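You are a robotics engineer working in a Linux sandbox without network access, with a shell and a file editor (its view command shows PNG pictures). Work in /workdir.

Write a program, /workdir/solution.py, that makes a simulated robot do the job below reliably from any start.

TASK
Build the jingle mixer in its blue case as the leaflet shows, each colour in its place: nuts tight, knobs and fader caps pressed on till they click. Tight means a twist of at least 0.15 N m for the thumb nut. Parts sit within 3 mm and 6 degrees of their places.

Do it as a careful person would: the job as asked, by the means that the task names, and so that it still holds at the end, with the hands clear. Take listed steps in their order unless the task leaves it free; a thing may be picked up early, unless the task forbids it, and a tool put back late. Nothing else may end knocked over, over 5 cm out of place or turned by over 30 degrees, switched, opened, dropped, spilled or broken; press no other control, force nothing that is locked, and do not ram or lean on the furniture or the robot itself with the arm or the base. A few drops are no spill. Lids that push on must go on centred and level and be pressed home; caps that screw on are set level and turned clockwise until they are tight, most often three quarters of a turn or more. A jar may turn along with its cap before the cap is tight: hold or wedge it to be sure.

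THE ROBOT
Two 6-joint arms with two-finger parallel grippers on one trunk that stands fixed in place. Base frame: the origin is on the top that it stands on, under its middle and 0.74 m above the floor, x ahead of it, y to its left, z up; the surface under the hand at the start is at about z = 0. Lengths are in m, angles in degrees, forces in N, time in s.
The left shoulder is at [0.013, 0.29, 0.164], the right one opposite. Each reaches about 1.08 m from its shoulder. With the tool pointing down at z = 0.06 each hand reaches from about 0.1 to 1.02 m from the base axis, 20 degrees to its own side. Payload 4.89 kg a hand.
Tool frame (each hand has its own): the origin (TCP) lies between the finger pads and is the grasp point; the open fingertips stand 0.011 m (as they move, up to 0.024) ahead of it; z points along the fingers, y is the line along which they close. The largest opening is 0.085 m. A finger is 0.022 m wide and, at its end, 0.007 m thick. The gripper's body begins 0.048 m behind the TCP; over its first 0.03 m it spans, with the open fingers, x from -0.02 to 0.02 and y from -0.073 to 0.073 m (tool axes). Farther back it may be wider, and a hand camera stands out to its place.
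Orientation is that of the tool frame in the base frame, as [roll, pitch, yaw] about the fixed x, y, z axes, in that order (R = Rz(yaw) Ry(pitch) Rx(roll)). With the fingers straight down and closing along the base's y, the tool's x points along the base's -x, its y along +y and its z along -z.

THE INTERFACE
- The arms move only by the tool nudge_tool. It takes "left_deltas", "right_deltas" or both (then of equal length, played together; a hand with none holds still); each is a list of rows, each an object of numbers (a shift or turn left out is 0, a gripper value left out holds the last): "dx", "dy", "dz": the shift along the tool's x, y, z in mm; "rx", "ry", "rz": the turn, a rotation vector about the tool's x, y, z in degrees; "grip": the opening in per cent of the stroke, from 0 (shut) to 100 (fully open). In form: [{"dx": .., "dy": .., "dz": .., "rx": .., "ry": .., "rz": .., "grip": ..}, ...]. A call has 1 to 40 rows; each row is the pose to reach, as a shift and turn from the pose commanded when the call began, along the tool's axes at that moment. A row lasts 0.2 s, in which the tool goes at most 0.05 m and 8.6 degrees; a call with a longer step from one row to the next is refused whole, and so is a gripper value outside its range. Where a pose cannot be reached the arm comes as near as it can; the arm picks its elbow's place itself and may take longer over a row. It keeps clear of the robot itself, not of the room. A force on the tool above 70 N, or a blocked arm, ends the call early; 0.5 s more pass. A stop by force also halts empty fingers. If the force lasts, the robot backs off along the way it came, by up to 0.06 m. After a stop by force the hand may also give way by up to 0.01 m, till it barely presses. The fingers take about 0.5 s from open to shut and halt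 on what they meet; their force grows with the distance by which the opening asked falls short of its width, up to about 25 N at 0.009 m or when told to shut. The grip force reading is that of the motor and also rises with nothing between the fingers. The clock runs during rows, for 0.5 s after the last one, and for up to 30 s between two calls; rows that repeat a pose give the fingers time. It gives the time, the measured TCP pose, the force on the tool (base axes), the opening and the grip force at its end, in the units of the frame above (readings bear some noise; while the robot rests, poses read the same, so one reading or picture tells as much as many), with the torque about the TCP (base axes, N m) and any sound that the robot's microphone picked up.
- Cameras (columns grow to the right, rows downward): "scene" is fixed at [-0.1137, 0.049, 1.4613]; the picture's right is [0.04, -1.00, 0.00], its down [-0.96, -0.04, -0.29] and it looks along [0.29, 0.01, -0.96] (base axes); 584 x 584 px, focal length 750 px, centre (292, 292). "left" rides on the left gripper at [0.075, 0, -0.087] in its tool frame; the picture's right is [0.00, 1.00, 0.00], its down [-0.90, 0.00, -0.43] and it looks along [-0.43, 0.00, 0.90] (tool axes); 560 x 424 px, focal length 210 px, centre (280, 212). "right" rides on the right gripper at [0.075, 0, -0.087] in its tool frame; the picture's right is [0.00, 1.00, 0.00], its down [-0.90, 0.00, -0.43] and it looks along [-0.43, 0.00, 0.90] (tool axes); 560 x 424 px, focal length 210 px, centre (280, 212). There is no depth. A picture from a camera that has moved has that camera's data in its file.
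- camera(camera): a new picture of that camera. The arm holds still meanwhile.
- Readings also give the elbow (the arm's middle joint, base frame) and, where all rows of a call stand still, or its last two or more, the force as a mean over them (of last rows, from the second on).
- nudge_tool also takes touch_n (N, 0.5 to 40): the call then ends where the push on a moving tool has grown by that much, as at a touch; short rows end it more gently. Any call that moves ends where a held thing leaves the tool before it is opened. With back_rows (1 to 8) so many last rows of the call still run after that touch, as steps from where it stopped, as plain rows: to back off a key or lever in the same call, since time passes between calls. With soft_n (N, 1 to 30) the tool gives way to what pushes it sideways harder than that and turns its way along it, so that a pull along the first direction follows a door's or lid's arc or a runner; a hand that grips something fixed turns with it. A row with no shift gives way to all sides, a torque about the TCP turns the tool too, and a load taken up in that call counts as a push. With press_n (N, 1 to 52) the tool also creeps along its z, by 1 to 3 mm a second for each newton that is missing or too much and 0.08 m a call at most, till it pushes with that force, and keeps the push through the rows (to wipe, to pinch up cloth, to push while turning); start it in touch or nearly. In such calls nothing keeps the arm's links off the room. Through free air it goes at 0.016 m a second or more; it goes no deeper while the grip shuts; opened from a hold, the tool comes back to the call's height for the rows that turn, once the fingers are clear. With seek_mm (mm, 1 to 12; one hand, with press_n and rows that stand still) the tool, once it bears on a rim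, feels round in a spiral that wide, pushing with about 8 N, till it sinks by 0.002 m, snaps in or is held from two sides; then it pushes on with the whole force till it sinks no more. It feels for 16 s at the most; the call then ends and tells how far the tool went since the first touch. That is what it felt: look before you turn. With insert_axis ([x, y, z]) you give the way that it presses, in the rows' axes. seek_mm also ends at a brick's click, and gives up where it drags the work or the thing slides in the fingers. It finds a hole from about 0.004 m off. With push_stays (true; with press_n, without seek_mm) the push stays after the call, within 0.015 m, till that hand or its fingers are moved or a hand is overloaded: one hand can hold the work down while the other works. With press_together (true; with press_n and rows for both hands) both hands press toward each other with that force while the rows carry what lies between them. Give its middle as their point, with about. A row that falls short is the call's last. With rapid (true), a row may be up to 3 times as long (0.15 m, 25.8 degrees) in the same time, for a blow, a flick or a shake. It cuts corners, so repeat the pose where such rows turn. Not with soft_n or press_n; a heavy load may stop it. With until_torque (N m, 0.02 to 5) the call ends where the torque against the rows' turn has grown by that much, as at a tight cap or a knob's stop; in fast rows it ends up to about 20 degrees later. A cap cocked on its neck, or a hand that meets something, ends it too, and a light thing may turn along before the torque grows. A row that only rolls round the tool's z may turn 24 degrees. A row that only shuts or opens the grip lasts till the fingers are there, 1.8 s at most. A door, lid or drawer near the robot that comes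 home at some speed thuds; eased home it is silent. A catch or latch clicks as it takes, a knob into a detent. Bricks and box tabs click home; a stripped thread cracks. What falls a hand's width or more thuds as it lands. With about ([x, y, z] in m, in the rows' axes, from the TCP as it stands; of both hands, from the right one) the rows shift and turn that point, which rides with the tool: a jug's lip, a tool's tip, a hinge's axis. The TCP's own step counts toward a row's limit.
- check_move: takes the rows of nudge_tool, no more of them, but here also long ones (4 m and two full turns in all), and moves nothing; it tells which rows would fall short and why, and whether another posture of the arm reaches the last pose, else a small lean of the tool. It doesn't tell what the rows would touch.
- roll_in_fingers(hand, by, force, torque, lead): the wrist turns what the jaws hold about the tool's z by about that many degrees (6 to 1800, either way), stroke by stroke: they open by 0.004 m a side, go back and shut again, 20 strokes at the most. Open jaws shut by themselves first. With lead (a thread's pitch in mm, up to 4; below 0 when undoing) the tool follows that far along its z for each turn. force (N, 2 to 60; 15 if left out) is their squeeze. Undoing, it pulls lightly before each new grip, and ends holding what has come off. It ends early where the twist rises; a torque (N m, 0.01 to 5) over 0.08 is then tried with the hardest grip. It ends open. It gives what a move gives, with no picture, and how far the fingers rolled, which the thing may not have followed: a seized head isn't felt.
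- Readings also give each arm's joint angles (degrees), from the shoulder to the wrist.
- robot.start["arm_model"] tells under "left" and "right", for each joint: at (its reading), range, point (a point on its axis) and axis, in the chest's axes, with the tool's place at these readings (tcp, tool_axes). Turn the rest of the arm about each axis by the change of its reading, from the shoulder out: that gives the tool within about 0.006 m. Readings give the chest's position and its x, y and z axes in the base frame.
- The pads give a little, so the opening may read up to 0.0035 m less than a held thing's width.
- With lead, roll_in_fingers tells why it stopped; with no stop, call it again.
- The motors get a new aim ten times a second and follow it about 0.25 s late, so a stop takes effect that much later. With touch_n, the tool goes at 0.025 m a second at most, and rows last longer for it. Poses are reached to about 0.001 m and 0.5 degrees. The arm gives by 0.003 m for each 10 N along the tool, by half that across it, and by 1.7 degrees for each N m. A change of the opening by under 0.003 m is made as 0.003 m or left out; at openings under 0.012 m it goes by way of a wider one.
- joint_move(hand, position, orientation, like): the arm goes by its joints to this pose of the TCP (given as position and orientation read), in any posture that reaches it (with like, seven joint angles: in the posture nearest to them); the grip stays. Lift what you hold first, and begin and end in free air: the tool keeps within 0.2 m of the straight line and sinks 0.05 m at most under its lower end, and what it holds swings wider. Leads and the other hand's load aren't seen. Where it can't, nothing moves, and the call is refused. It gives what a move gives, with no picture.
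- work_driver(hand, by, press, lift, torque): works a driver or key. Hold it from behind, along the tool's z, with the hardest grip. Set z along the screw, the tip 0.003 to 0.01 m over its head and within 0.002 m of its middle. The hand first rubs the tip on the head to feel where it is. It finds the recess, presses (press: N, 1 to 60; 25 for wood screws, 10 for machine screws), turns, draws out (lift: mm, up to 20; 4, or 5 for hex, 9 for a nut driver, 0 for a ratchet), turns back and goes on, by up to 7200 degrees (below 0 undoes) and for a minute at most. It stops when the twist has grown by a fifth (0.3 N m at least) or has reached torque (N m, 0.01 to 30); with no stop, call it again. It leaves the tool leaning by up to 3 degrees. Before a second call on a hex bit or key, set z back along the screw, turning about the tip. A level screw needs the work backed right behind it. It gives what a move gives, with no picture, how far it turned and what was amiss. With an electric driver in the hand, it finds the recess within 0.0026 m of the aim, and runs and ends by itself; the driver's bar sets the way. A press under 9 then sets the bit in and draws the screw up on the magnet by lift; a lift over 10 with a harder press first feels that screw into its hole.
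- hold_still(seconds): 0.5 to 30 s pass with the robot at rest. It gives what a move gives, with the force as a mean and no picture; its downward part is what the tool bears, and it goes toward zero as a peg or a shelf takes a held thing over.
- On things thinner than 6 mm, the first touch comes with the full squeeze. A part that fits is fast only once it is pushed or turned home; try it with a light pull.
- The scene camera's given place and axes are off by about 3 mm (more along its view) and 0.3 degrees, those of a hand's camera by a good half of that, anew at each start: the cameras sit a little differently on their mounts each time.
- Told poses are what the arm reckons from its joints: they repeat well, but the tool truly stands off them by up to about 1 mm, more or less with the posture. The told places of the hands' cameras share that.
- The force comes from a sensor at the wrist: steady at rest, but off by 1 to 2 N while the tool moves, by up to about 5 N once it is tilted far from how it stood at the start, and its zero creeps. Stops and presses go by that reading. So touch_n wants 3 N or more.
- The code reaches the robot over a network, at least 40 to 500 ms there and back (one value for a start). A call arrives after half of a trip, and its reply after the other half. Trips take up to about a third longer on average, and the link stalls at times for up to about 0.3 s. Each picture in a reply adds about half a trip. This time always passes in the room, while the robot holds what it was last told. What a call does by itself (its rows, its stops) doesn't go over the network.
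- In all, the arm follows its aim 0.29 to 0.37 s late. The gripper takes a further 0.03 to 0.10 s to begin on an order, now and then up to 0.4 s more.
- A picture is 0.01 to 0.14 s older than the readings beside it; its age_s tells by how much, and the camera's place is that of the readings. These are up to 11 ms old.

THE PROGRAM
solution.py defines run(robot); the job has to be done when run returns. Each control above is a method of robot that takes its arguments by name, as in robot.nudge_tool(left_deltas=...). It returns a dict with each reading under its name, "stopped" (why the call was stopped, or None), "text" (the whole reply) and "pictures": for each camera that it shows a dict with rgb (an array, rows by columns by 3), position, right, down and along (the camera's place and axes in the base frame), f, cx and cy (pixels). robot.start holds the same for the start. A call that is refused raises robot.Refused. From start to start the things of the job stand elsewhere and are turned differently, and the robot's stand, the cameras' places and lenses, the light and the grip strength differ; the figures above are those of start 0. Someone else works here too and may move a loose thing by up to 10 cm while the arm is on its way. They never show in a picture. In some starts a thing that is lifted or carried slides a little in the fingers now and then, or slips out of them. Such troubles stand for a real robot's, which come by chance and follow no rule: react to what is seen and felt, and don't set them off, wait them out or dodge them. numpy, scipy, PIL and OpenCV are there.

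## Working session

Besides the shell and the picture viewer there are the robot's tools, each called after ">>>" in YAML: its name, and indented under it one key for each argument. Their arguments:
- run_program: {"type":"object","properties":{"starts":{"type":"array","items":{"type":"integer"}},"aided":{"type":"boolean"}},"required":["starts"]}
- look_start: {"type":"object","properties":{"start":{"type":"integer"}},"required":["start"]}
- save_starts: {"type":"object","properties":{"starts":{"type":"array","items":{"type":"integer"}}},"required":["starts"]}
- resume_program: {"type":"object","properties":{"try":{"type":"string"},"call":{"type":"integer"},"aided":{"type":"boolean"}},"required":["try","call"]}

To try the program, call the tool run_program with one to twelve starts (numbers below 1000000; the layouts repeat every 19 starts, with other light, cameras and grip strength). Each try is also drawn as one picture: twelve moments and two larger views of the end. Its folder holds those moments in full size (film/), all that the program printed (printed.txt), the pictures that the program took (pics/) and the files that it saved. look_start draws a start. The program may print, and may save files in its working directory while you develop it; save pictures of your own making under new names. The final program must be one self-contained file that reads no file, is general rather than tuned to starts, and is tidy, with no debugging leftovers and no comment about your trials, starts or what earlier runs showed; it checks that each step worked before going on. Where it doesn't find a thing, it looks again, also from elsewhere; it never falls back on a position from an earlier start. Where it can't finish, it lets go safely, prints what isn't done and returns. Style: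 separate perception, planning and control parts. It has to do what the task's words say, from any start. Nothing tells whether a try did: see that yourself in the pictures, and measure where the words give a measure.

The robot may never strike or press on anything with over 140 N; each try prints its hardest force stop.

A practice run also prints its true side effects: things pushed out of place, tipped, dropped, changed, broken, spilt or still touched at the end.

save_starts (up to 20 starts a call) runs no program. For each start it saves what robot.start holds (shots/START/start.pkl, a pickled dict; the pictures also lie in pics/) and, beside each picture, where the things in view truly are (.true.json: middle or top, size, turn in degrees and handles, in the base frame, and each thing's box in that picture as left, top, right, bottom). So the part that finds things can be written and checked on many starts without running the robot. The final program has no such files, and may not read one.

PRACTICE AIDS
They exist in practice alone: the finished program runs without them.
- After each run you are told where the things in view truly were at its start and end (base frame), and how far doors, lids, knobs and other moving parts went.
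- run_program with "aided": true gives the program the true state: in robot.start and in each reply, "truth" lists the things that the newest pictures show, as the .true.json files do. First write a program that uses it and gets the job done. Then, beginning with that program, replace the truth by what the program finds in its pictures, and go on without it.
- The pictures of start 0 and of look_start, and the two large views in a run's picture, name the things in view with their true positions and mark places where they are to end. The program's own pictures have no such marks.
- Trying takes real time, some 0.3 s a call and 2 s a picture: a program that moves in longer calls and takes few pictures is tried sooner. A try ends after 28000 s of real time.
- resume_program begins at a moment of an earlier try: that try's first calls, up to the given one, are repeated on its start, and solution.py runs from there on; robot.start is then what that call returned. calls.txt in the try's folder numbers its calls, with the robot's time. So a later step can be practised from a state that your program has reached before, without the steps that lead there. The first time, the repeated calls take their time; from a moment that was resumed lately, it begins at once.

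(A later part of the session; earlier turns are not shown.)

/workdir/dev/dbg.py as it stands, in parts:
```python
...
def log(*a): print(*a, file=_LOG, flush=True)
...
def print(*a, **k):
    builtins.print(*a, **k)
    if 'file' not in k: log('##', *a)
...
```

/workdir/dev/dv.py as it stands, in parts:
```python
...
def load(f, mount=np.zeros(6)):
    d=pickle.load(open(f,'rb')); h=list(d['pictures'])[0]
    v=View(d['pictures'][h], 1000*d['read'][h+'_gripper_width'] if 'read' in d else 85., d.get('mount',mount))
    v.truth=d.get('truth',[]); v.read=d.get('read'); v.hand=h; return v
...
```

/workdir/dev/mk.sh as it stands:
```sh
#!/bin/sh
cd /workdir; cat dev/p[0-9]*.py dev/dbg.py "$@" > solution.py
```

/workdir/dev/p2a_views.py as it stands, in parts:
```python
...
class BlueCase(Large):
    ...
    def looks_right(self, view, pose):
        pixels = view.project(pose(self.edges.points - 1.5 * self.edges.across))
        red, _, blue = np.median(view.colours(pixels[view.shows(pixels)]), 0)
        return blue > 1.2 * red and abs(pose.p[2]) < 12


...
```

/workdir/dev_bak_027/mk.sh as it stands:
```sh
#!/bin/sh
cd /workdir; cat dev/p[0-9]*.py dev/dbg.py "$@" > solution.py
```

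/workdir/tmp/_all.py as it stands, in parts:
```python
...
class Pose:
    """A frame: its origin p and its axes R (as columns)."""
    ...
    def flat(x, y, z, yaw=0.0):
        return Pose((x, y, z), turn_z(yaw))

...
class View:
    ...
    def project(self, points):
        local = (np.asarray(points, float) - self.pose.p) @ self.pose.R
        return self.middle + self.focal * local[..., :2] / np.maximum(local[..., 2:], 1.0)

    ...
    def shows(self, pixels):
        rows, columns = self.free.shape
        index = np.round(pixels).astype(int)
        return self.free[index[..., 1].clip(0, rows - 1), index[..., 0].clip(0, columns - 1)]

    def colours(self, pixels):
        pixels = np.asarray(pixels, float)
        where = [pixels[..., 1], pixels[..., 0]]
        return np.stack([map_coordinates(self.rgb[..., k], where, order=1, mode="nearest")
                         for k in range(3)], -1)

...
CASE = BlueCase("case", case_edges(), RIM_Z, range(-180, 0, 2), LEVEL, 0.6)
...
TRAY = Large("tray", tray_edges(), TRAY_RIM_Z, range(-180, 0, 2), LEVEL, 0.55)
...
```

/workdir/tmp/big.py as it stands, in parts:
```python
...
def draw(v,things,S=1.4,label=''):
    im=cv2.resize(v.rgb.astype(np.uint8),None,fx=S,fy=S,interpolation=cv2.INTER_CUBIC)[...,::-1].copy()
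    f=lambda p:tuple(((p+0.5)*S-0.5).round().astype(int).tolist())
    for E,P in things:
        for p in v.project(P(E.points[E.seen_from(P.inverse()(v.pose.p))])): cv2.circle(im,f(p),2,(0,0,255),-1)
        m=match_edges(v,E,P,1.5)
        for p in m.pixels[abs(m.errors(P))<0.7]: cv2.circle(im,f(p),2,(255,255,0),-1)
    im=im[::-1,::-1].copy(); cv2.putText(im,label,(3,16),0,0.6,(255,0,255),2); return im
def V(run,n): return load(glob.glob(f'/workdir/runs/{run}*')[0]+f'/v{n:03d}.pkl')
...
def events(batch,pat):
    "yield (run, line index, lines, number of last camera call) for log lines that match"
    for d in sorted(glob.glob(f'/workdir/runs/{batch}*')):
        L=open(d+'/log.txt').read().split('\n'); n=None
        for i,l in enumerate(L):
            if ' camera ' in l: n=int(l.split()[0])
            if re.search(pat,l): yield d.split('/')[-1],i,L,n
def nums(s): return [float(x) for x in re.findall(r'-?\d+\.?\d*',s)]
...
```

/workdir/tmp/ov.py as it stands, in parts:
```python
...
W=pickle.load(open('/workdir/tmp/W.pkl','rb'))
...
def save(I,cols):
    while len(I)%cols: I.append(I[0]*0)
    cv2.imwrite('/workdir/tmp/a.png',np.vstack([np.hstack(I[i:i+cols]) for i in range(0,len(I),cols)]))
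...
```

View /workdir/tmp/a.png

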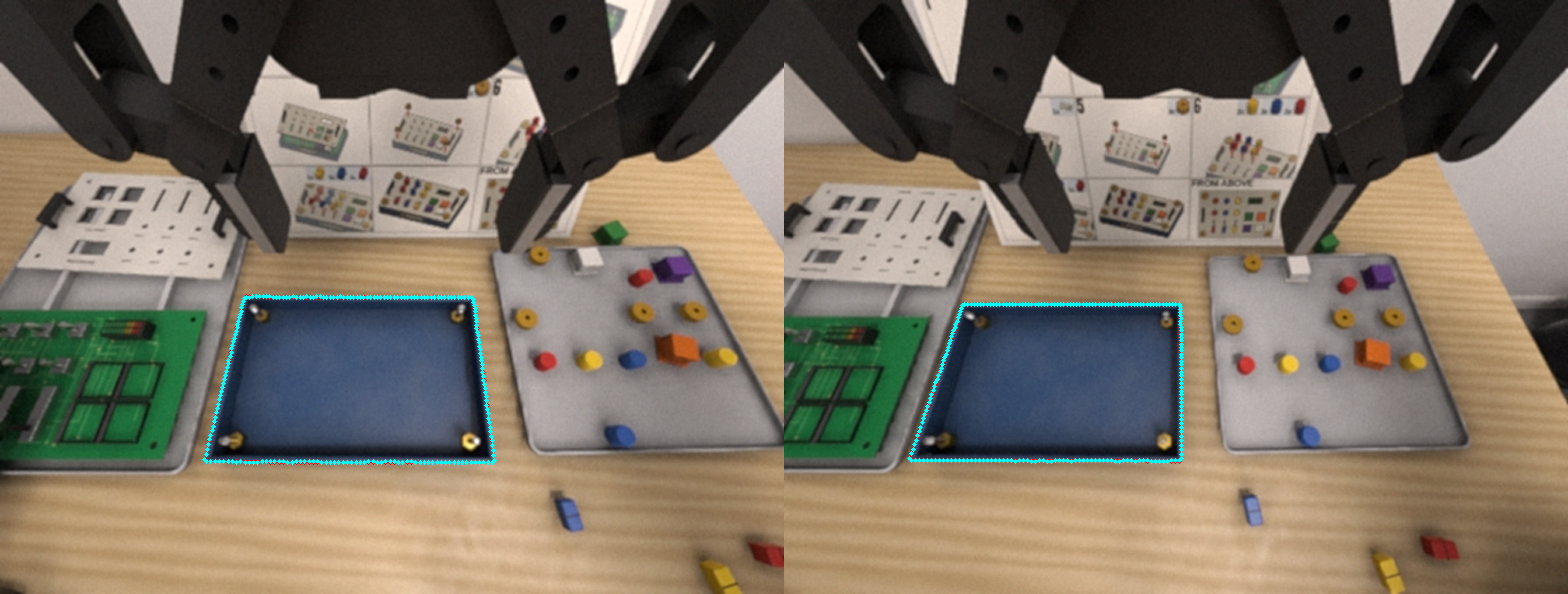

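```bash
cd /workdir/tmp; cat > t41.py <<'E'
from big import *
R=[];T=[]
def ratio(v,E,P,d):
    o=[]
    for s in (-d,6):
        px=v.project(P(E.points+s*E.across)); r,g,b=np.median(v.colours(px[v.shows(px)]),0); o.append(b/r)
    return o[0],o[0]/o[1]
for b in ('029','030','031'):
  for run,i,L,n in events(b,r"> search \('case"):
    a=nums(L[i]); R.append(ratio(V(run,n),CASE.edges,Pose.flat(*a[:4]),4)+(int(run[-2:]),))
R.append(ratio(V('031_start65',9),CASE.edges,Pose.flat(319.3,109.3,-1,-90),4)+(65,))
for s in range(1,20):
    v=load(f'survey/{s}/R1.pkl',W[s]['mount']); T.append(ratio(v,TRAY.edges,Pose(*W[s]['tray']),4)+(s,))
print(np.array(sorted(R))[:8].round(2).T); print(np.array(sorted(T))[-5:].round(2).T)
I=[]
L=[int(l.split()[0]) for l in open('../runs/031_start63/log.txt') if 'camera' in l]
for n in (L[-10],L[-6]): I.append(draw(V('031_start63',n),[],label=str(n)))
save(I,2)
E
cd ..; PYTHONPATH=$PYTHONPATH:tmp python - <<'E'
import os; exec(open('tmp/t41.py').read().replace('../runs','runs'))
E
grep "search ('leaflet" runs/031_start63/log.txt
```

```text
[[ 0.99  1.03  1.03  1.5   1.5   1.5   1.51  1.52]
 [ 1.15  1.4   1.34  2.04  1.89  2.35  1.92  2.42]
 [45.   45.   45.   66.   61.   55.   61.   59.  ]]
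[[ 1.07  1.08  1.09  1.1   1.16]
 [ 1.55  1.49  1.54  1.56  1.63]
 [ 9.   14.    4.   13.    2.  ]]
  > search ('leaflet', '[426.7 -12.5   5.1] yaw -88.15 tilt 60.00')
```

View /workdir/tmp/a.png

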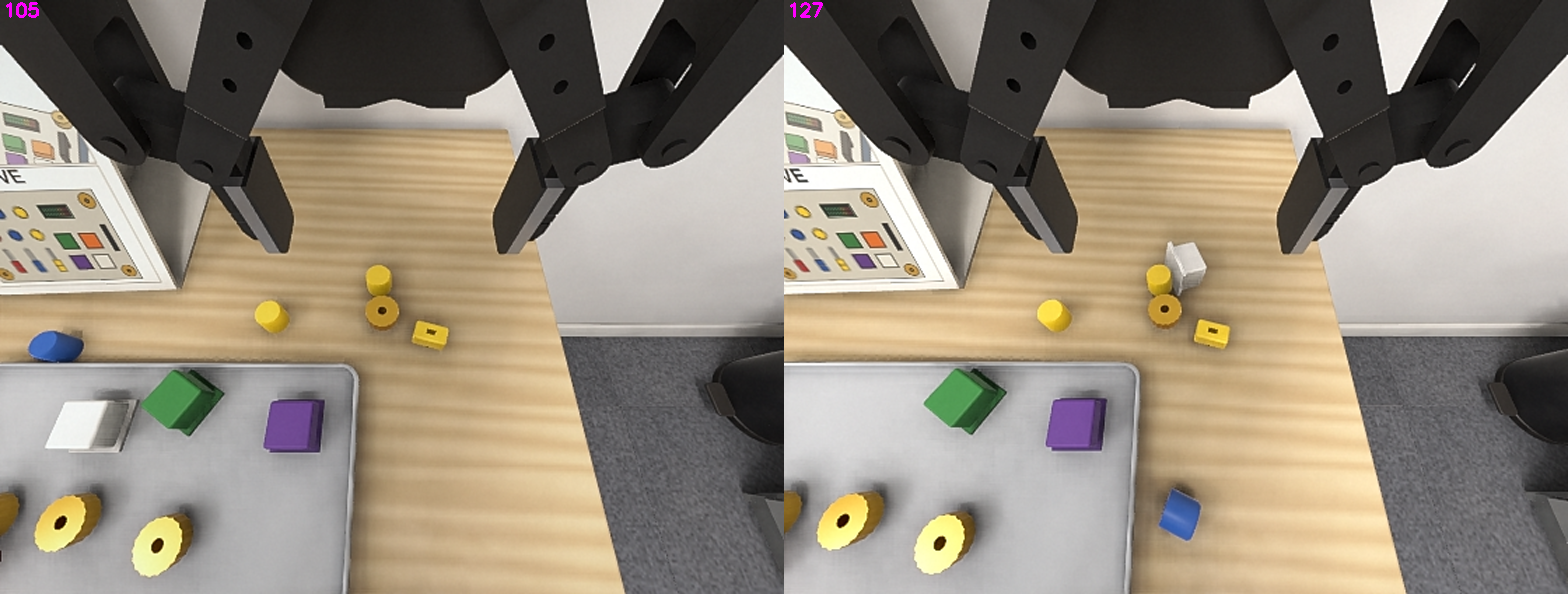

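```bash
cd /workdir/dev; sed -i 's/self.edges.points - 1.5 \* self.edges.across/self.edges.points - 4 * self.edges.across/; s/return blue > 1.2 \* red and/return blue > 1.28 * red and/' p2a_views.py; cd ..; dev/mk.sh
```

```text
(no output)
```

>>> run_program:
  starts: [54,56,57,64,65,67,68,69,70,79,82,90]
  aided: true

```text
start 54: the program ran to its end; ended at 981 s after 492 calls; force stops 0; side effects: none; picture: runs/032_start54/film.png
truly, at the start (base frame, m): circuit board middle [0.265, 0.375, 0.032], turned -90.0 degrees; front panel middle [0.519, 0.364, 0.029], turned 128.0 degrees; green jingle pad middle [0.4, -0.258, 0.015], turned -151.0 degrees; orange jingle pad middle [0.38, -0.129, 0.015], turned -99.0 degrees; purple jingle pad middle [0.385, -0.336, 0.015], turned -90.0 degrees; white jingle pad middle [0.386, -0.19, 0.015], turned 82.0 degrees; thumb nut middle [0.323, -0.186, 0.011], turned 147.0 degrees; thumb nut middle [0.283, -0.137, 0.011], turned 11.0 degrees; thumb nut middle [0.338, -0.244, 0.011], turned 67.0 degrees; thumb nut middle [0.325, -0.336, 0.011], turned -90.0 degrees; red knob middle [0.458, -0.279, 0.01], turned 164.0 degrees; red knob middle [0.268, -0.29, 0.014], turned -90.0 degrees; blue knob middle [0.268, -0.24, 0.014], turned -90.0 degrees; blue knob middle [0.082, -0.166, 0.01], turned -72.0 degrees; yellow knob middle [0.274, -0.181, 0.014], turned -143.0 degrees; yellow knob middle [0.268, -0.34, 0.014], turned -90.0 degrees
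truly, at the end (base frame, m): circuit board middle [0.268, 0.059, 0.036], turned -91.0 degrees; front panel middle [0.269, 0.059, 0.047], turned -91.0 degrees; green jingle pad middle [0.264, 0.019, 0.034], turned 90.0 degrees; orange jingle pad middle [0.264, -0.023, 0.034], turned 89.0 degrees; purple jingle pad middle [0.222, 0.02, 0.034], turned -91.0 degrees; white jingle pad middle [0.222, -0.022, 0.034], turned -1.0 degrees; thumb nut middle [0.204, 0.177, 0.044], turned -151.0 degrees; thumb nut middle [0.335, -0.058, 0.044], turned -58.0 degrees; thumb nut middle [0.338, 0.176, 0.044], turned 44.0 degrees; thumb nut middle [0.201, -0.057, 0.044], turned -103.0 degrees; red knob middle [0.279, 0.139, 0.048], turned -121.0 degrees; red knob middle [0.319, 0.139, 0.048], turned -46.0 degrees; blue knob middle [0.319, 0.101, 0.048], turned -61.0 degrees; blue knob middle [0.279, 0.101, 0.048], turned -42.0 degrees; yellow knob middle [0.279, 0.063, 0.048], turned -114.0 degrees; yellow knob middle [0.319, 0.063, 0.048], turned -61.0 degrees
The mixer is built.

start 56: the program ran to its end; ended at 976 s after 524 calls; force stops 0; side effects: none; picture: runs/032_start56/film.png
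truly, at the start (base frame, m): circuit board middle [0.271, 0.382, 0.032], turned -91.0 degrees; front panel middle [0.553, 0.383, 0.027], turned -106.0 degrees; green jingle pad middle [0.373, -0.26, 0.015], turned -167.0 degrees; orange jingle pad middle [0.385, -0.144, 0.015], turned -90.0 degrees; purple jingle pad middle [0.385, -0.336, 0.015], turned -90.0 degrees; white jingle pad middle [0.403, -0.082, 0.011], turned -9.0 degrees; thumb nut middle [0.303, -0.121, 0.011], turned 14.0 degrees; thumb nut middle [0.387, -0.189, 0.011], turned 163.0 degrees; thumb nut middle [0.325, -0.272, 0.011], turned -90.0 degrees; thumb nut middle [0.325, -0.336, 0.011], turned -90.0 degrees; red knob middle [0.458, -0.273, 0.01], turned 137.0 degrees; red knob middle [0.274, -0.304, 0.014], turned 157.0 degrees; blue knob middle [0.268, -0.24, 0.014], turned -90.0 degrees; blue knob middle [0.124, -0.096, 0.01], turned -83.0 degrees; yellow knob middle [0.316, -0.221, 0.014], turned 105.0 degrees; yellow knob middle [0.268, -0.34, 0.014], turned -90.0 degrees
truly, at the end (base frame, m): circuit board middle [0.268, 0.059, 0.036], turned -90.0 degrees; front panel middle [0.269, 0.059, 0.047], turned -90.0 degrees; green jingle pad middle [0.264, 0.018, 0.034], turned 90.0 degrees; orange jingle pad middle [0.264, -0.023, 0.034], turned -90.0 degrees; purple jingle pad middle [0.222, 0.019, 0.034], turned -90.0 degrees; white jingle pad middle [0.222, -0.024, 0.034], turned -180.0 degrees; thumb nut middle [0.201, -0.057, 0.044], turned 110.0 degrees; thumb nut middle [0.335, -0.058, 0.044], turned 155.0 degrees; thumb nut middle [0.202, 0.177, 0.044], turned -27.0 degrees; thumb nut middle [0.336, 0.176, 0.044], turned -71.0 degrees; red knob middle [0.278, 0.139,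 0.048], turned -149.0 degrees; red knob middle [0.318, 0.138, 0.048], turned -158.0 degrees; blue knob middle [0.278, 0.101, 0.048], turned -62.0 degrees; blue knob middle [0.318, 0.1, 0.048], turned -57.0 degrees; yellow knob middle [0.318, 0.062, 0.048], turned 135.0 degrees; yellow knob middle [0.278, 0.063, 0.048], turned -62.0 degrees
Setback: the fingers met something over the front panel.
The mixer is built.

start 57: the program ran to its end; ended at 976 s after 484 calls; force stops 0; side effects: none; picture: runs/032_start57/film.png
truly, at the start (base frame, m): circuit board middle [0.265, 0.425, 0.032], turned -90.0 degrees; front panel middle [0.522, 0.444, 0.029], turned 133.0 degrees; green jingle pad middle [0.371, -0.208, 0.015], turned -90.0 degrees; orange jingle pad middle [0.371, -0.08, 0.015], turned -90.0 degrees; purple jingle pad middle [0.371, -0.272, 0.015], turned -90.0 degrees; white jingle pad middle [0.371, -0.144, 0.015], turned -90.0 degrees; thumb nut middle [0.311, -0.08, 0.011], turned -90.0 degrees; thumb nut middle [0.311, -0.144, 0.011], turned -90.0 degrees; thumb nut middle [0.434, -0.179, 0.007], turned -92.0 degrees; thumb nut middle [0.311, -0.272, 0.011], turned -90.0 degrees; red knob middle [0.265, -0.101, 0.014], turned -126.0 degrees; red knob middle [0.454, -0.237, 0.01], turned -6.0 degrees; blue knob middle [0.275, -0.192, 0.014], turned 16.0 degrees; blue knob middle [0.111, -0.119, 0.01], turned 52.0 degrees; yellow knob middle [0.268, -0.235, 0.014], turned -116.0 degrees; yellow knob middle [0.254, -0.276, 0.014], turned -90.0 degrees
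truly, at the end (base frame, m): circuit board middle [0.269, 0.109, 0.036], turned -90.0 degrees; front panel middle [0.27, 0.11, 0.047], turned -90.0 degrees; green jingle pad middle [0.266, 0.069, 0.034], turned -180.0 degrees; orange jingle pad middle [0.266, 0.027, 0.034], turned -180.0 degrees; purple jingle pad middle [0.224, 0.069, 0.034], turned -90.0 degrees; white jingle pad middle [0.224, 0.027, 0.034], turned -180.0 degrees; thumb nut middle [0.203, 0.226, 0.044], turned -69.0 degrees; thumb nut middle [0.337, -0.008, 0.044], turned -110.0 degrees; thumb nut middle [0.203, -0.008, 0.044], turned -71.0 degrees; thumb nut middle [0.337, 0.226, 0.044], turned -68.0 degrees; red knob middle [0.319, 0.189, 0.048], turned -82.0 degrees; red knob middle [0.279, 0.189, 0.048], turned 71.0 degrees; blue knob middle [0.319, 0.151, 0.048], turned 27.0 degrees; blue knob middle [0.279, 0.151, 0.048], turned 81.0 degrees; yellow knob middle [0.319, 0.113, 0.048], turned -100.0 degrees; yellow knob middle [0.279, 0.113, 0.048], turned -61.0 degrees
The mixer is built.

start 64: the program ran to its end; ended at 962 s after 487 calls; force stops 0; side effects: none; picture: runs/032_start64/film.png
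truly, at the start (base frame, m): circuit board middle [0.227, 0.473, 0.032], turned -94.0 degrees; front panel middle [0.473, 0.428, 0.028], turned -8.0 degrees; green jingle pad middle [0.411, -0.204, 0.011], turned 97.0 degrees; orange jingle pad middle [0.335, -0.094, 0.015], turned -90.0 degrees; purple jingle pad middle [0.335, -0.286, 0.015], turned -90.0 degrees; white jingle pad middle [0.335, -0.158, 0.015], turned -90.0 degrees; thumb nut middle [0.354, -0.232, 0.011], turned 162.0 degrees; thumb nut middle [0.35, -0.039, 0.007], turned 40.0 degrees; thumb nut middle [0.275, -0.222, 0.011], turned -90.0 degrees; thumb nut middle [0.275, -0.286, 0.011], turned -90.0 degrees; red knob middle [0.268, -0.096, 0.014], turned -67.0 degrees; red knob middle [0.278, -0.159, 0.014], turned 75.0 degrees; blue knob middle [0.217, -0.228, 0.014], turned -179.0 degrees; blue knob middle [0.138, -0.105, 0.014], turned -161.0 degrees; yellow knob middle [0.312, -0.216, 0.014], turned 168.0 degrees; yellow knob middle [0.218, -0.29, 0.014], turned -90.0 degrees
truly, at the end (base frame, m): circuit board middle [0.219, 0.109, 0.036], turned -89.0 degrees; front panel middle [0.219, 0.11, 0.047], turned -90.0 degrees; green jingle pad middle [0.215, 0.07, 0.034], turned 1.0 degrees; orange jingle pad middle [0.216, 0.028, 0.034], turned -179.0 degrees; purple jingle pad middle [0.173, 0.069, 0.034], turned 91.0 degrees; white jingle pad middle [0.174, 0.027, 0.034], turned -179.0 degrees; thumb nut middle [0.152, 0.226, 0.044], turned -123.0 degrees; thumb nut middle [0.153, -0.008, 0.044], turned 131.0 degrees; thumb nut middle [0.287, -0.007, 0.044], turned -102.0 degrees; thumb nut middle [0.286, 0.227, 0.044], turned -138.0 degrees; red knob middle [0.268, 0.19, 0.048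], turned -20.0 degrees; red knob middle [0.228, 0.19, 0.048], turned 153.0 degrees; blue knob middle [0.268, 0.152, 0.048], turned -133.0 degrees; blue knob middle [0.228, 0.152, 0.048], turned -157.0 degrees; yellow knob middle [0.269, 0.114, 0.048], turned -159.0 degrees; yellow knob middle [0.229, 0.114, 0.048], turned -59.0 degrees
The mixer is built.

start 65: the program ran to its end; ended at 1040 s after 525 calls; force stops 0; side effects: none; picture: runs/032_start65/film.png
truly, at the start (base frame, m): circuit board middle [0.315, 0.425, 0.032], turned -90.0 degrees; front panel middle [0.531, 0.419, 0.029], turned 86.0 degrees; green jingle pad middle [0.515, -0.236, 0.011], turned -70.0 degrees; orange jingle pad middle [0.349, -0.257, 0.015], turned -105.0 degrees; purple jingle pad middle [0.456, -0.296, 0.015], turned -89.0 degrees; white jingle pad middle [0.468, -0.185, 0.015], turned 3.0 degrees; thumb nut middle [0.386, -0.091, 0.011], turned -34.0 degrees; thumb nut middle [0.476, -0.126, 0.011], turned 109.0 degrees; thumb nut middle [0.394, -0.233, 0.011], turned -89.0 degrees; thumb nut middle [0.396, -0.297, 0.011], turned -89.0 degrees; red knob middle [0.334, -0.103, 0.014], turned -89.0 degrees; red knob middle [0.443, -0.25, 0.014], turned -4.0 degrees; blue knob middle [0.336, -0.203, 0.014], turned -89.0 degrees; blue knob middle [0.258, -0.162, 0.014], turned -84.0 degrees; yellow knob middle [0.335, -0.153, 0.014], turned -89.0 degrees; yellow knob middle [0.339, -0.303, 0.014], turned -89.0 degrees
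truly, at the end (base frame, m): circuit board middle [0.321, 0.109, 0.036], turned -90.0 degrees; front panel middle [0.321, 0.109, 0.047], turned -90.0 degrees; green jingle pad middle [0.316, 0.069, 0.034], turned -180.0 degrees; orange jingle pad middle [0.317, 0.026, 0.034], turned 90.0 degrees; purple jingle pad middle [0.275, 0.068, 0.034], turned 90.0 degrees; white jingle pad middle [0.275, 0.027, 0.034], turned -90.0 degrees; thumb nut middle [0.387, -0.007, 0.044], turned -117.0 degrees; thumb nut middle [0.253, 0.226, 0.044], turned 172.0 degrees; thumb nut middle [0.387, 0.227, 0.044], turned -85.0 degrees; thumb nut middle [0.253, -0.008, 0.044], turned 37.0 degrees; red knob middle [0.371, 0.189, 0.048], turned -28.0 degrees; red knob middle [0.331, 0.189, 0.048], turned 71.0 degrees; blue knob middle [0.371, 0.151, 0.048], turned -23.0 degrees; blue knob middle [0.331, 0.151, 0.048], turned 10.0 degrees; yellow knob middle [0.371, 0.113, 0.048], turned -61.0 degrees; yellow knob middle [0.331, 0.113, 0.048], turned -105.0 degrees
Setback: the left arm was stopped: stopped in row 8 (left hand): the held thing left the tool; the commanded pose is now the measured one.
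The mixer is built.

start 67: the program ran to its end; ended at 1198 s after 584 calls; force stops 0; side effects: none; picture: runs/032_start67/film.png
truly, at the start (base frame, m): circuit board middle [0.265, 0.425, 0.032], turned -90.0 degrees; front panel middle [0.46, 0.425, 0.029], turned -90.0 degrees; green jingle pad middle [0.398, -0.184, 0.015], turned -51.0 degrees; orange jingle pad middle [0.401, -0.105, 0.015], turned -162.0 degrees; purple jingle pad middle [0.385, -0.286, 0.015], turned -90.0 degrees; white jingle pad middle [0.462, -0.269, 0.011], turned -146.0 degrees; thumb nut middle [0.325, -0.094, 0.011], turned -90.0 degrees; thumb nut middle [0.325, -0.158, 0.011], turned -90.0 degrees; thumb nut middle [0.335, -0.232, 0.011], turned -74.0 degrees; thumb nut middle [0.325, -0.286, 0.011], turned -90.0 degrees; red knob middle [0.268, -0.09, 0.014], turned -90.0 degrees; red knob middle [0.285, -0.234, 0.014], turned -161.0 degrees; blue knob middle [0.268, -0.19, 0.014], turned -90.0 degrees; blue knob middle [0.23, -0.099, 0.014], turned 171.0 degrees; yellow knob middle [0.268, -0.14, 0.014], turned -90.0 degrees; yellow knob middle [0.268, -0.29, 0.014], turned -90.0 degrees
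truly, at the end (base frame, m): circuit board middle [0.271, 0.108, 0.036], turned -90.0 degrees; front panel middle [0.271, 0.108, 0.047], turned -90.0 degrees; green jingle pad middle [0.267, 0.069, 0.034], turned -180.0 degrees; orange jingle pad middle [0.267, 0.026, 0.034], turned 90.0 degrees; purple jingle pad middle [0.224, 0.069, 0.034], turned 90.0 degrees; white jingle pad middle [0.224, 0.026, 0.034], turned 90.0 degrees; thumb nut middle [0.337, -0.008, 0.044], turned -101.0 degrees; thumb nut middle [0.203, 0.226, 0.044], turned -31.0 degrees; thumb nut middle [0.337, 0.226, 0.044], turned -75.0 degrees; thumb nut middle [0.203, -0.008, 0.044], turned -16.0 degrees; red knob middle [0.321, 0.188, 0.048], turned -30.0 degrees; red knob middle [0.281, 0.188, 0.048], turned -85.0 degrees; blue knob middle [0.281, 0.15, 0.048], turned -62.0 degrees; blue knob middle [0.321, 0.15, 0.048], turned -157.0 degrees; yellow knob middle [0.321, 0.112, 0.048], turned -65.0 degrees; yellow knob middle [0.281, 0.112, 0.048], turned 0.0 degrees
Setback: the right arm was stopped: stopped in row 6 (right hand): the held thing left the tool; the commanded pose is now the measured one.
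Setback: the mixer is no longer where it was.
Setback: the mixer is no longer where it was.
Setback: the fingers met something beside the fader cap.
The mixer is built.

start 68: the program ran to its end; ended at 944 s after 482 calls; force stops 0; side effects: none; picture: runs/032_start68/film.png
truly, at the start (base frame, m): circuit board middle [0.347, 0.402, 0.032], turned -92.0 degrees; front panel middle [0.594, 0.384, 0.029], turned 59.0 degrees; green jingle pad middle [0.503, -0.32, 0.011], turned -156.0 degrees; orange jingle pad middle [0.375, -0.144, 0.015], turned 137.0 degrees; purple jingle pad middle [0.435, -0.336, 0.015], turned -90.0 degrees; white jingle pad middle [0.373, -0.275, 0.015], turned 160.0 degrees; thumb nut middle [0.456, -0.088, 0.007], turned 51.0 degrees; thumb nut middle [0.431, -0.15, 0.011], turned -18.0 degrees; thumb nut middle [0.384, -0.2, 0.011], turned -118.0 degrees; thumb nut middle [0.375, -0.336, 0.011], turned -90.0 degrees; red knob middle [0.42, -0.287, 0.014], turned 154.0 degrees; red knob middle [0.318, -0.29, 0.014], turned -90.0 degrees; blue knob middle [0.322, -0.143, 0.014], turned 144.0 degrees; blue knob middle [0.175, -0.143, 0.01], turned -123.0 degrees; yellow knob middle [0.457, -0.227, 0.014], turned -106.0 degrees; yellow knob middle [0.318, -0.34, 0.014], turned -90.0 degrees
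truly, at the end (base frame, m): circuit board middle [0.319, 0.06, 0.036], turned -90.0 degrees; front panel middle [0.319, 0.06, 0.047], turned -90.0 degrees; green jingle pad middle [0.315, 0.02, 0.034], turned 90.0 degrees; orange jingle pad middle [0.315, -0.021, 0.034], turned 0.0 degrees; purple jingle pad middle [0.272, 0.021, 0.034], turned -90.0 degrees; white jingle pad middle [0.272, -0.021, 0.034], turned 91.0 degrees; thumb nut middle [0.387, 0.176, 0.044], turned -18.0 degrees; thumb nut middle [0.251, -0.057, 0.044], turned -117.0 degrees; thumb nut middle [0.253, 0.177, 0.044], turned -53.0 degrees; thumb nut middle [0.385, -0.058, 0.044], turned -155.0 degrees; red knob middle [0.329, 0.14, 0.048], turned -128.0 degrees; red knob middle [0.369, 0.14, 0.048], turned -48.0 degrees; blue knob middle [0.369, 0.102, 0.048], turned 172.0 degrees; blue knob middle [0.329, 0.102, 0.048], turned -98.0 degrees; yellow knob middle [0.369, 0.064, 0.048], turned -62.0 degrees; yellow knob middle [0.329, 0.064, 0.048], turned -120.0 degrees
Setback: the right arm was stopped: stopped in row 8 (right hand): the held thing left the tool; the commanded pose is now the measured one.
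The mixer is built.

start 69: the program ran to its end; ended at 1062 s after 514 calls; force stops 0; side effects: none; picture: runs/032_start69/film.png
truly, at the start (base frame, m): circuit board middle [0.275, 0.38, 0.032], turned -88.0 degrees; front panel middle [0.47, 0.385, 0.029], turned -88.0 degrees; green jingle pad middle [0.37, -0.274, 0.015], turned -99.0 degrees; orange jingle pad middle [0.385, -0.144, 0.015], turned -90.0 degrees; purple jingle pad middle [0.385, -0.336, 0.015], turned -90.0 degrees; white jingle pad middle [0.462, -0.267, 0.011], turned 122.0 degrees; thumb nut middle [0.319, -0.156, 0.011], turned 90.0 degrees; thumb nut middle [0.316, -0.199, 0.011], turned -138.0 degrees; thumb nut middle [0.325, -0.272, 0.011], turned -90.0 degrees; thumb nut middle [0.325, -0.336, 0.011], turned -90.0 degrees; red knob middle [0.461, -0.317, 0.01], turned 153.0 degrees; red knob middle [0.372, -0.216, 0.014], turned 150.0 degrees; blue knob middle [0.268, -0.24, 0.014], turned -90.0 degrees; blue knob middle [0.229, -0.122, 0.014], turned -34.0 degrees; yellow knob middle [0.268, -0.19, 0.014], turned -90.0 degrees; yellow knob middle [0.268, -0.34, 0.014], turned -90.0 degrees
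truly, at the end (base frame, m): circuit board middle [0.268, 0.06, 0.036], turned -90.0 degrees; front panel middle [0.268, 0.059, 0.047], turned -90.0 degrees; green jingle pad middle [0.264, 0.02, 0.034], turned -180.0 degrees; orange jingle pad middle [0.264, -0.022, 0.034], turned 180.0 degrees; purple jingle pad middle [0.221, 0.02, 0.034], turned 90.0 degrees; white jingle pad middle [0.222, -0.022, 0.034], turned 0.0 degrees; thumb nut middle [0.202, -0.057, 0.044], turned 72.0 degrees; thumb nut middle [0.202, 0.177, 0.044], turned -82.0 degrees; thumb nut middle [0.336, 0.177, 0.044], turned -95.0 degrees; thumb nut middle [0.336, -0.057, 0.044], turned -91.0 degrees; red knob middle [0.278, 0.14, 0.048], turned -132.0 degrees; red knob middle [0.318, 0.14, 0.048], turned -165.0 degrees; blue knob middle [0.278, 0.102, 0.048], turned -60.0 degrees; blue knob middle [0.318, 0.102, 0.048], turned -79.0 degrees; yellow knob middle [0.318, 0.064, 0.048], turned -60.0 degrees; yellow knob middle [0.278, 0.064, 0.048], turned -61.0 degrees
The mixer is built.

start 70: the program ran to its end; ended at 964 s after 508 calls; force stops 0; side effects: none; picture: runs/032_start70/film.png
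truly, at the start (base frame, m): circuit board middle [0.315, 0.425, 0.032], turned -90.0 degrees; front panel middle [0.51, 0.425, 0.029], turned -90.0 degrees; green jingle pad middle [0.435, -0.222, 0.015], turned -90.0 degrees; orange jingle pad middle [0.323, -0.19, 0.015], turned -94.0 degrees; purple jingle pad middle [0.435, -0.286, 0.015], turned -90.0 degrees; white jingle pad middle [0.435, -0.158, 0.015], turned -90.0 degrees; thumb nut middle [0.375, -0.094, 0.011], turned -90.0 degrees; thumb nut middle [0.418, -0.082, 0.011], turned -8.0 degrees; thumb nut middle [0.385, -0.191, 0.011], turned -139.0 degrees; thumb nut middle [0.375, -0.286, 0.011], turned -90.0 degrees; red knob middle [0.318, -0.09, 0.014], turned -90.0 degrees; red knob middle [0.318, -0.24, 0.014], turned -90.0 degrees; blue knob middle [0.485, -0.236, 0.01], turned -30.0 degrees; blue knob middle [0.242, -0.067, 0.014], turned -67.0 degrees; yellow knob middle [0.365, -0.141, 0.014], turned -121.0 degrees; yellow knob middle [0.318, -0.29, 0.014], turned -90.0 degrees
truly, at the end (base frame, m): circuit board middle [0.319, 0.109, 0.036], turned -90.0 degrees; front panel middle [0.319, 0.109, 0.047], turned -90.0 degrees; green jingle pad middle [0.315, 0.068, 0.034], turned -180.0 degrees; orange jingle pad middle [0.315, 0.027, 0.034], turned -180.0 degrees; purple jingle pad middle [0.273, 0.069, 0.034], turned 90.0 degrees; white jingle pad middle [0.273, 0.027, 0.034], turned 1.0 degrees; thumb nut middle [0.252, 0.226, 0.044], turned -75.0 degrees; thumb nut middle [0.386, -0.008, 0.044], turned -11.0 degrees; thumb nut middle [0.386, 0.226, 0.044], turned -138.0 degrees; thumb nut middle [0.252, -0.008, 0.044], turned -89.0 degrees; red knob middle [0.368, 0.189, 0.048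], turned -29.0 degrees; red knob middle [0.328, 0.189, 0.048], turned -16.0 degrees; blue knob middle [0.329, 0.151, 0.048], turned 60.0 degrees; blue knob middle [0.369, 0.151, 0.048], turned -34.0 degrees; yellow knob middle [0.369, 0.113, 0.048], turned -90.0 degrees; yellow knob middle [0.329, 0.113, 0.048], turned -44.0 degrees
Setback: the fingers missed the thumb nut.
The mixer is built.

start 79: the program ran to its end; ended at 932 s after 471 calls; force stops 0; side effects: none; picture: runs/032_start79/film.png
truly, at the start (base frame, m): circuit board middle [0.326, 0.386, 0.032], turned -91.0 degrees; front panel middle [0.521, 0.383, 0.029], turned -91.0 degrees; green jingle pad middle [0.435, -0.272, 0.015], turned -90.0 degrees; orange jingle pad middle [0.435, -0.144, 0.015], turned -90.0 degrees; purple jingle pad middle [0.435, -0.336, 0.015], turned -90.0 degrees; white jingle pad middle [0.506, -0.27, 0.011], turned -141.0 degrees; thumb nut middle [0.375, -0.144, 0.011], turned -90.0 degrees; thumb nut middle [0.428, -0.197, 0.011], turned -124.0 degrees; thumb nut middle [0.375, -0.272, 0.011], turned -90.0 degrees; thumb nut middle [0.375, -0.336, 0.011], turned -90.0 degrees; red knob middle [0.318, -0.14, 0.014], turned -90.0 degrees; red knob middle [0.32, -0.226, 0.014], turned -26.0 degrees; blue knob middle [0.373, -0.206, 0.014], turned -24.0 degrees; yellow knob middle [0.318, -0.19, 0.014], turned -90.0 degrees; yellow knob middle [0.318, -0.34, 0.014], turned -90.0 degrees; mixer leaflet middle [0.595, 0.001, 0.133], turned -92.0 degrees
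truly, at the end (base frame, m): circuit board middle [0.32, 0.059, 0.036], turned -90.0 degrees; front panel middle [0.32, 0.058, 0.047], turned -90.0 degrees; green jingle pad middle [0.316, 0.019, 0.034], turned 180.0 degrees; orange jingle pad middle [0.316, -0.023, 0.034], turned 180.0 degrees; purple jingle pad middle [0.274, 0.019, 0.034], turned -90.0 degrees; white jingle pad middle [0.274, -0.023, 0.034], turned 90.0 degrees; thumb nut middle [0.253, 0.176, 0.044], turned -9.0 degrees; thumb nut middle [0.387, 0.175, 0.044], turned -116.0 degrees; thumb nut middle [0.386, -0.059, 0.044], turned -110.0 degrees; thumb nut middle [0.252, -0.058, 0.044], turned -82.0 degrees; red knob middle [0.37, 0.139, 0.048], turned -30.0 degrees; red knob middle [0.33, 0.139, 0.048], turned 10.0 degrees; blue knob middle [0.33, 0.101, 0.048], turned 8.0 degrees; blue knob middle [0.37, 0.101, 0.048], turned -29.0 degrees; yellow knob middle [0.33, 0.063, 0.048], turned -62.0 degrees; yellow knob middle [0.37, 0.063, 0.048], turned -45.0 degrees
The mixer is built.

start 82: the program ran to its end; ended at 1082 s after 524 calls; force stops 0; side effects: none; picture: runs/032_start82/film.png
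truly, at the start (base frame, m): circuit board middle [0.219, 0.383, 0.032], turned -90.0 degrees; front panel middle [0.414, 0.385, 0.029], turned -90.0 degrees; green jingle pad middle [0.35, -0.26, 0.015], turned 148.0 degrees; orange jingle pad middle [0.335, -0.144, 0.015], turned -90.0 degrees; purple jingle pad middle [0.335, -0.336, 0.015], turned -90.0 degrees; white jingle pad middle [0.335, -0.208, 0.015], turned -90.0 degrees; thumb nut middle [0.285, -0.166, 0.011], turned -91.0 degrees; thumb nut middle [0.275, -0.208, 0.011], turned -90.0 degrees; thumb nut middle [0.275, -0.272, 0.011], turned -90.0 degrees; thumb nut middle [0.275, -0.336, 0.011], turned -90.0 degrees; red knob middle [0.218, -0.14, 0.014], turned -90.0 degrees; red knob middle [0.218, -0.29, 0.014], turned -90.0 degrees; blue knob middle [0.387, -0.154, 0.01], turned -137.0 degrees; blue knob middle [-0.025, -0.167, 0.01], turned 130.0 degrees; yellow knob middle [0.411, -0.307, 0.01], turned 100.0 degrees; yellow knob middle [0.218, -0.34, 0.014], turned -90.0 degrees
truly, at the end (base frame, m): circuit board middle [0.219, 0.058, 0.036], turned -90.0 degrees; front panel middle [0.22, 0.058, 0.047], turned -90.0 degrees; green jingle pad middle [0.216, 0.018, 0.034], turned 0.0 degrees; orange jingle pad middle [0.216, -0.024, 0.034], turned -180.0 degrees; purple jingle pad middle [0.174, 0.018, 0.034], turned -90.0 degrees; white jingle pad middle [0.174, -0.025, 0.034], turned -180.0 degrees; thumb nut middle [0.152, 0.176, 0.044], turned -103.0 degrees; thumb nut middle [0.287, -0.058, 0.044], turned 115.0 degrees; thumb nut middle [0.286, 0.176, 0.044], turned -88.0 degrees; thumb nut middle [0.153, -0.058, 0.044], turned -147.0 degrees; red knob middle [0.269, 0.139,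 0.048], turned -30.0 degrees; red knob middle [0.229, 0.138, 0.048], turned -17.0 degrees; blue knob middle [0.269, 0.101, 0.048], turned -77.0 degrees; blue knob middle [0.229, 0.1, 0.048], turned 160.0 degrees; yellow knob middle [0.269, 0.063, 0.048], turned 130.0 degrees; yellow knob middle [0.229, 0.062, 0.048], turned -62.0 degrees
The mixer is built.

start 90: the program ran to its end; ended at 937 s after 502 calls; force stops 0; side effects: none; picture: runs/032_start90/film.png
truly, at the start (base frame, m): circuit board middle [0.265, 0.325, 0.032], turned -90.0 degrees; front panel middle [0.523, 0.324, 0.029], turned -47.0 degrees; green jingle pad middle [0.461, -0.312, 0.011], turned -104.0 degrees; orange jingle pad middle [0.385, -0.194, 0.015], turned -90.0 degrees; purple jingle pad middle [0.385, -0.386, 0.015], turned -90.0 degrees; white jingle pad middle [0.394, -0.256, 0.015], turned 109.0 degrees; thumb nut middle [0.325, -0.194, 0.011], turned -90.0 degrees; thumb nut middle [0.338, -0.271, 0.011], turned 175.0 degrees; thumb nut middle [0.325, -0.322, 0.011], turned -90.0 degrees; thumb nut middle [0.325, -0.386, 0.011], turned -90.0 degrees; red knob middle [0.268, -0.19, 0.014], turned -90.0 degrees; red knob middle [0.363, -0.344, 0.014], turned 157.0 degrees; blue knob middle [0.268, -0.29, 0.014], turned -90.0 degrees; blue knob middle [0.191, -0.169, 0.014], turned 73.0 degrees; yellow knob middle [0.297, -0.252, 0.014], turned -156.0 degrees; yellow knob middle [0.268, -0.39, 0.014], turned -90.0 degrees
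truly, at the end (base frame, m): circuit board middle [0.268, 0.01, 0.036], turned -90.0 degrees; front panel middle [0.269, 0.009, 0.047], turned -90.0 degrees; green jingle pad middle [0.264, -0.03, 0.034], turned 90.0 degrees; orange jingle pad middle [0.264, -0.072, 0.034], turned 180.0 degrees; purple jingle pad middle [0.222, -0.03, 0.034], turned 0.0 degrees; white jingle pad middle [0.222, -0.072, 0.034], turned 0.0 degrees; thumb nut middle [0.202, 0.126, 0.044], turned -8.0 degrees; thumb nut middle [0.336, -0.107, 0.044], turned 157.0 degrees; thumb nut middle [0.336, 0.127, 0.044], turned -145.0 degrees; thumb nut middle [0.202, -0.108, 0.044], turned -80.0 degrees; red knob middle [0.318, 0.09, 0.048], turned -30.0 degrees; red knob middle [0.278, 0.09, 0.048], turned -124.0 degrees; blue knob middle [0.278, 0.052, 0.048], turned -18.0 degrees; blue knob middle [0.318, 0.052, 0.048], turned 109.0 degrees; yellow knob middle [0.318, 0.014, 0.048], turned -118.0 degrees; yellow knob middle [0.278, 0.014, 0.048], turned -62.0 degrees
The mixer is built.
```

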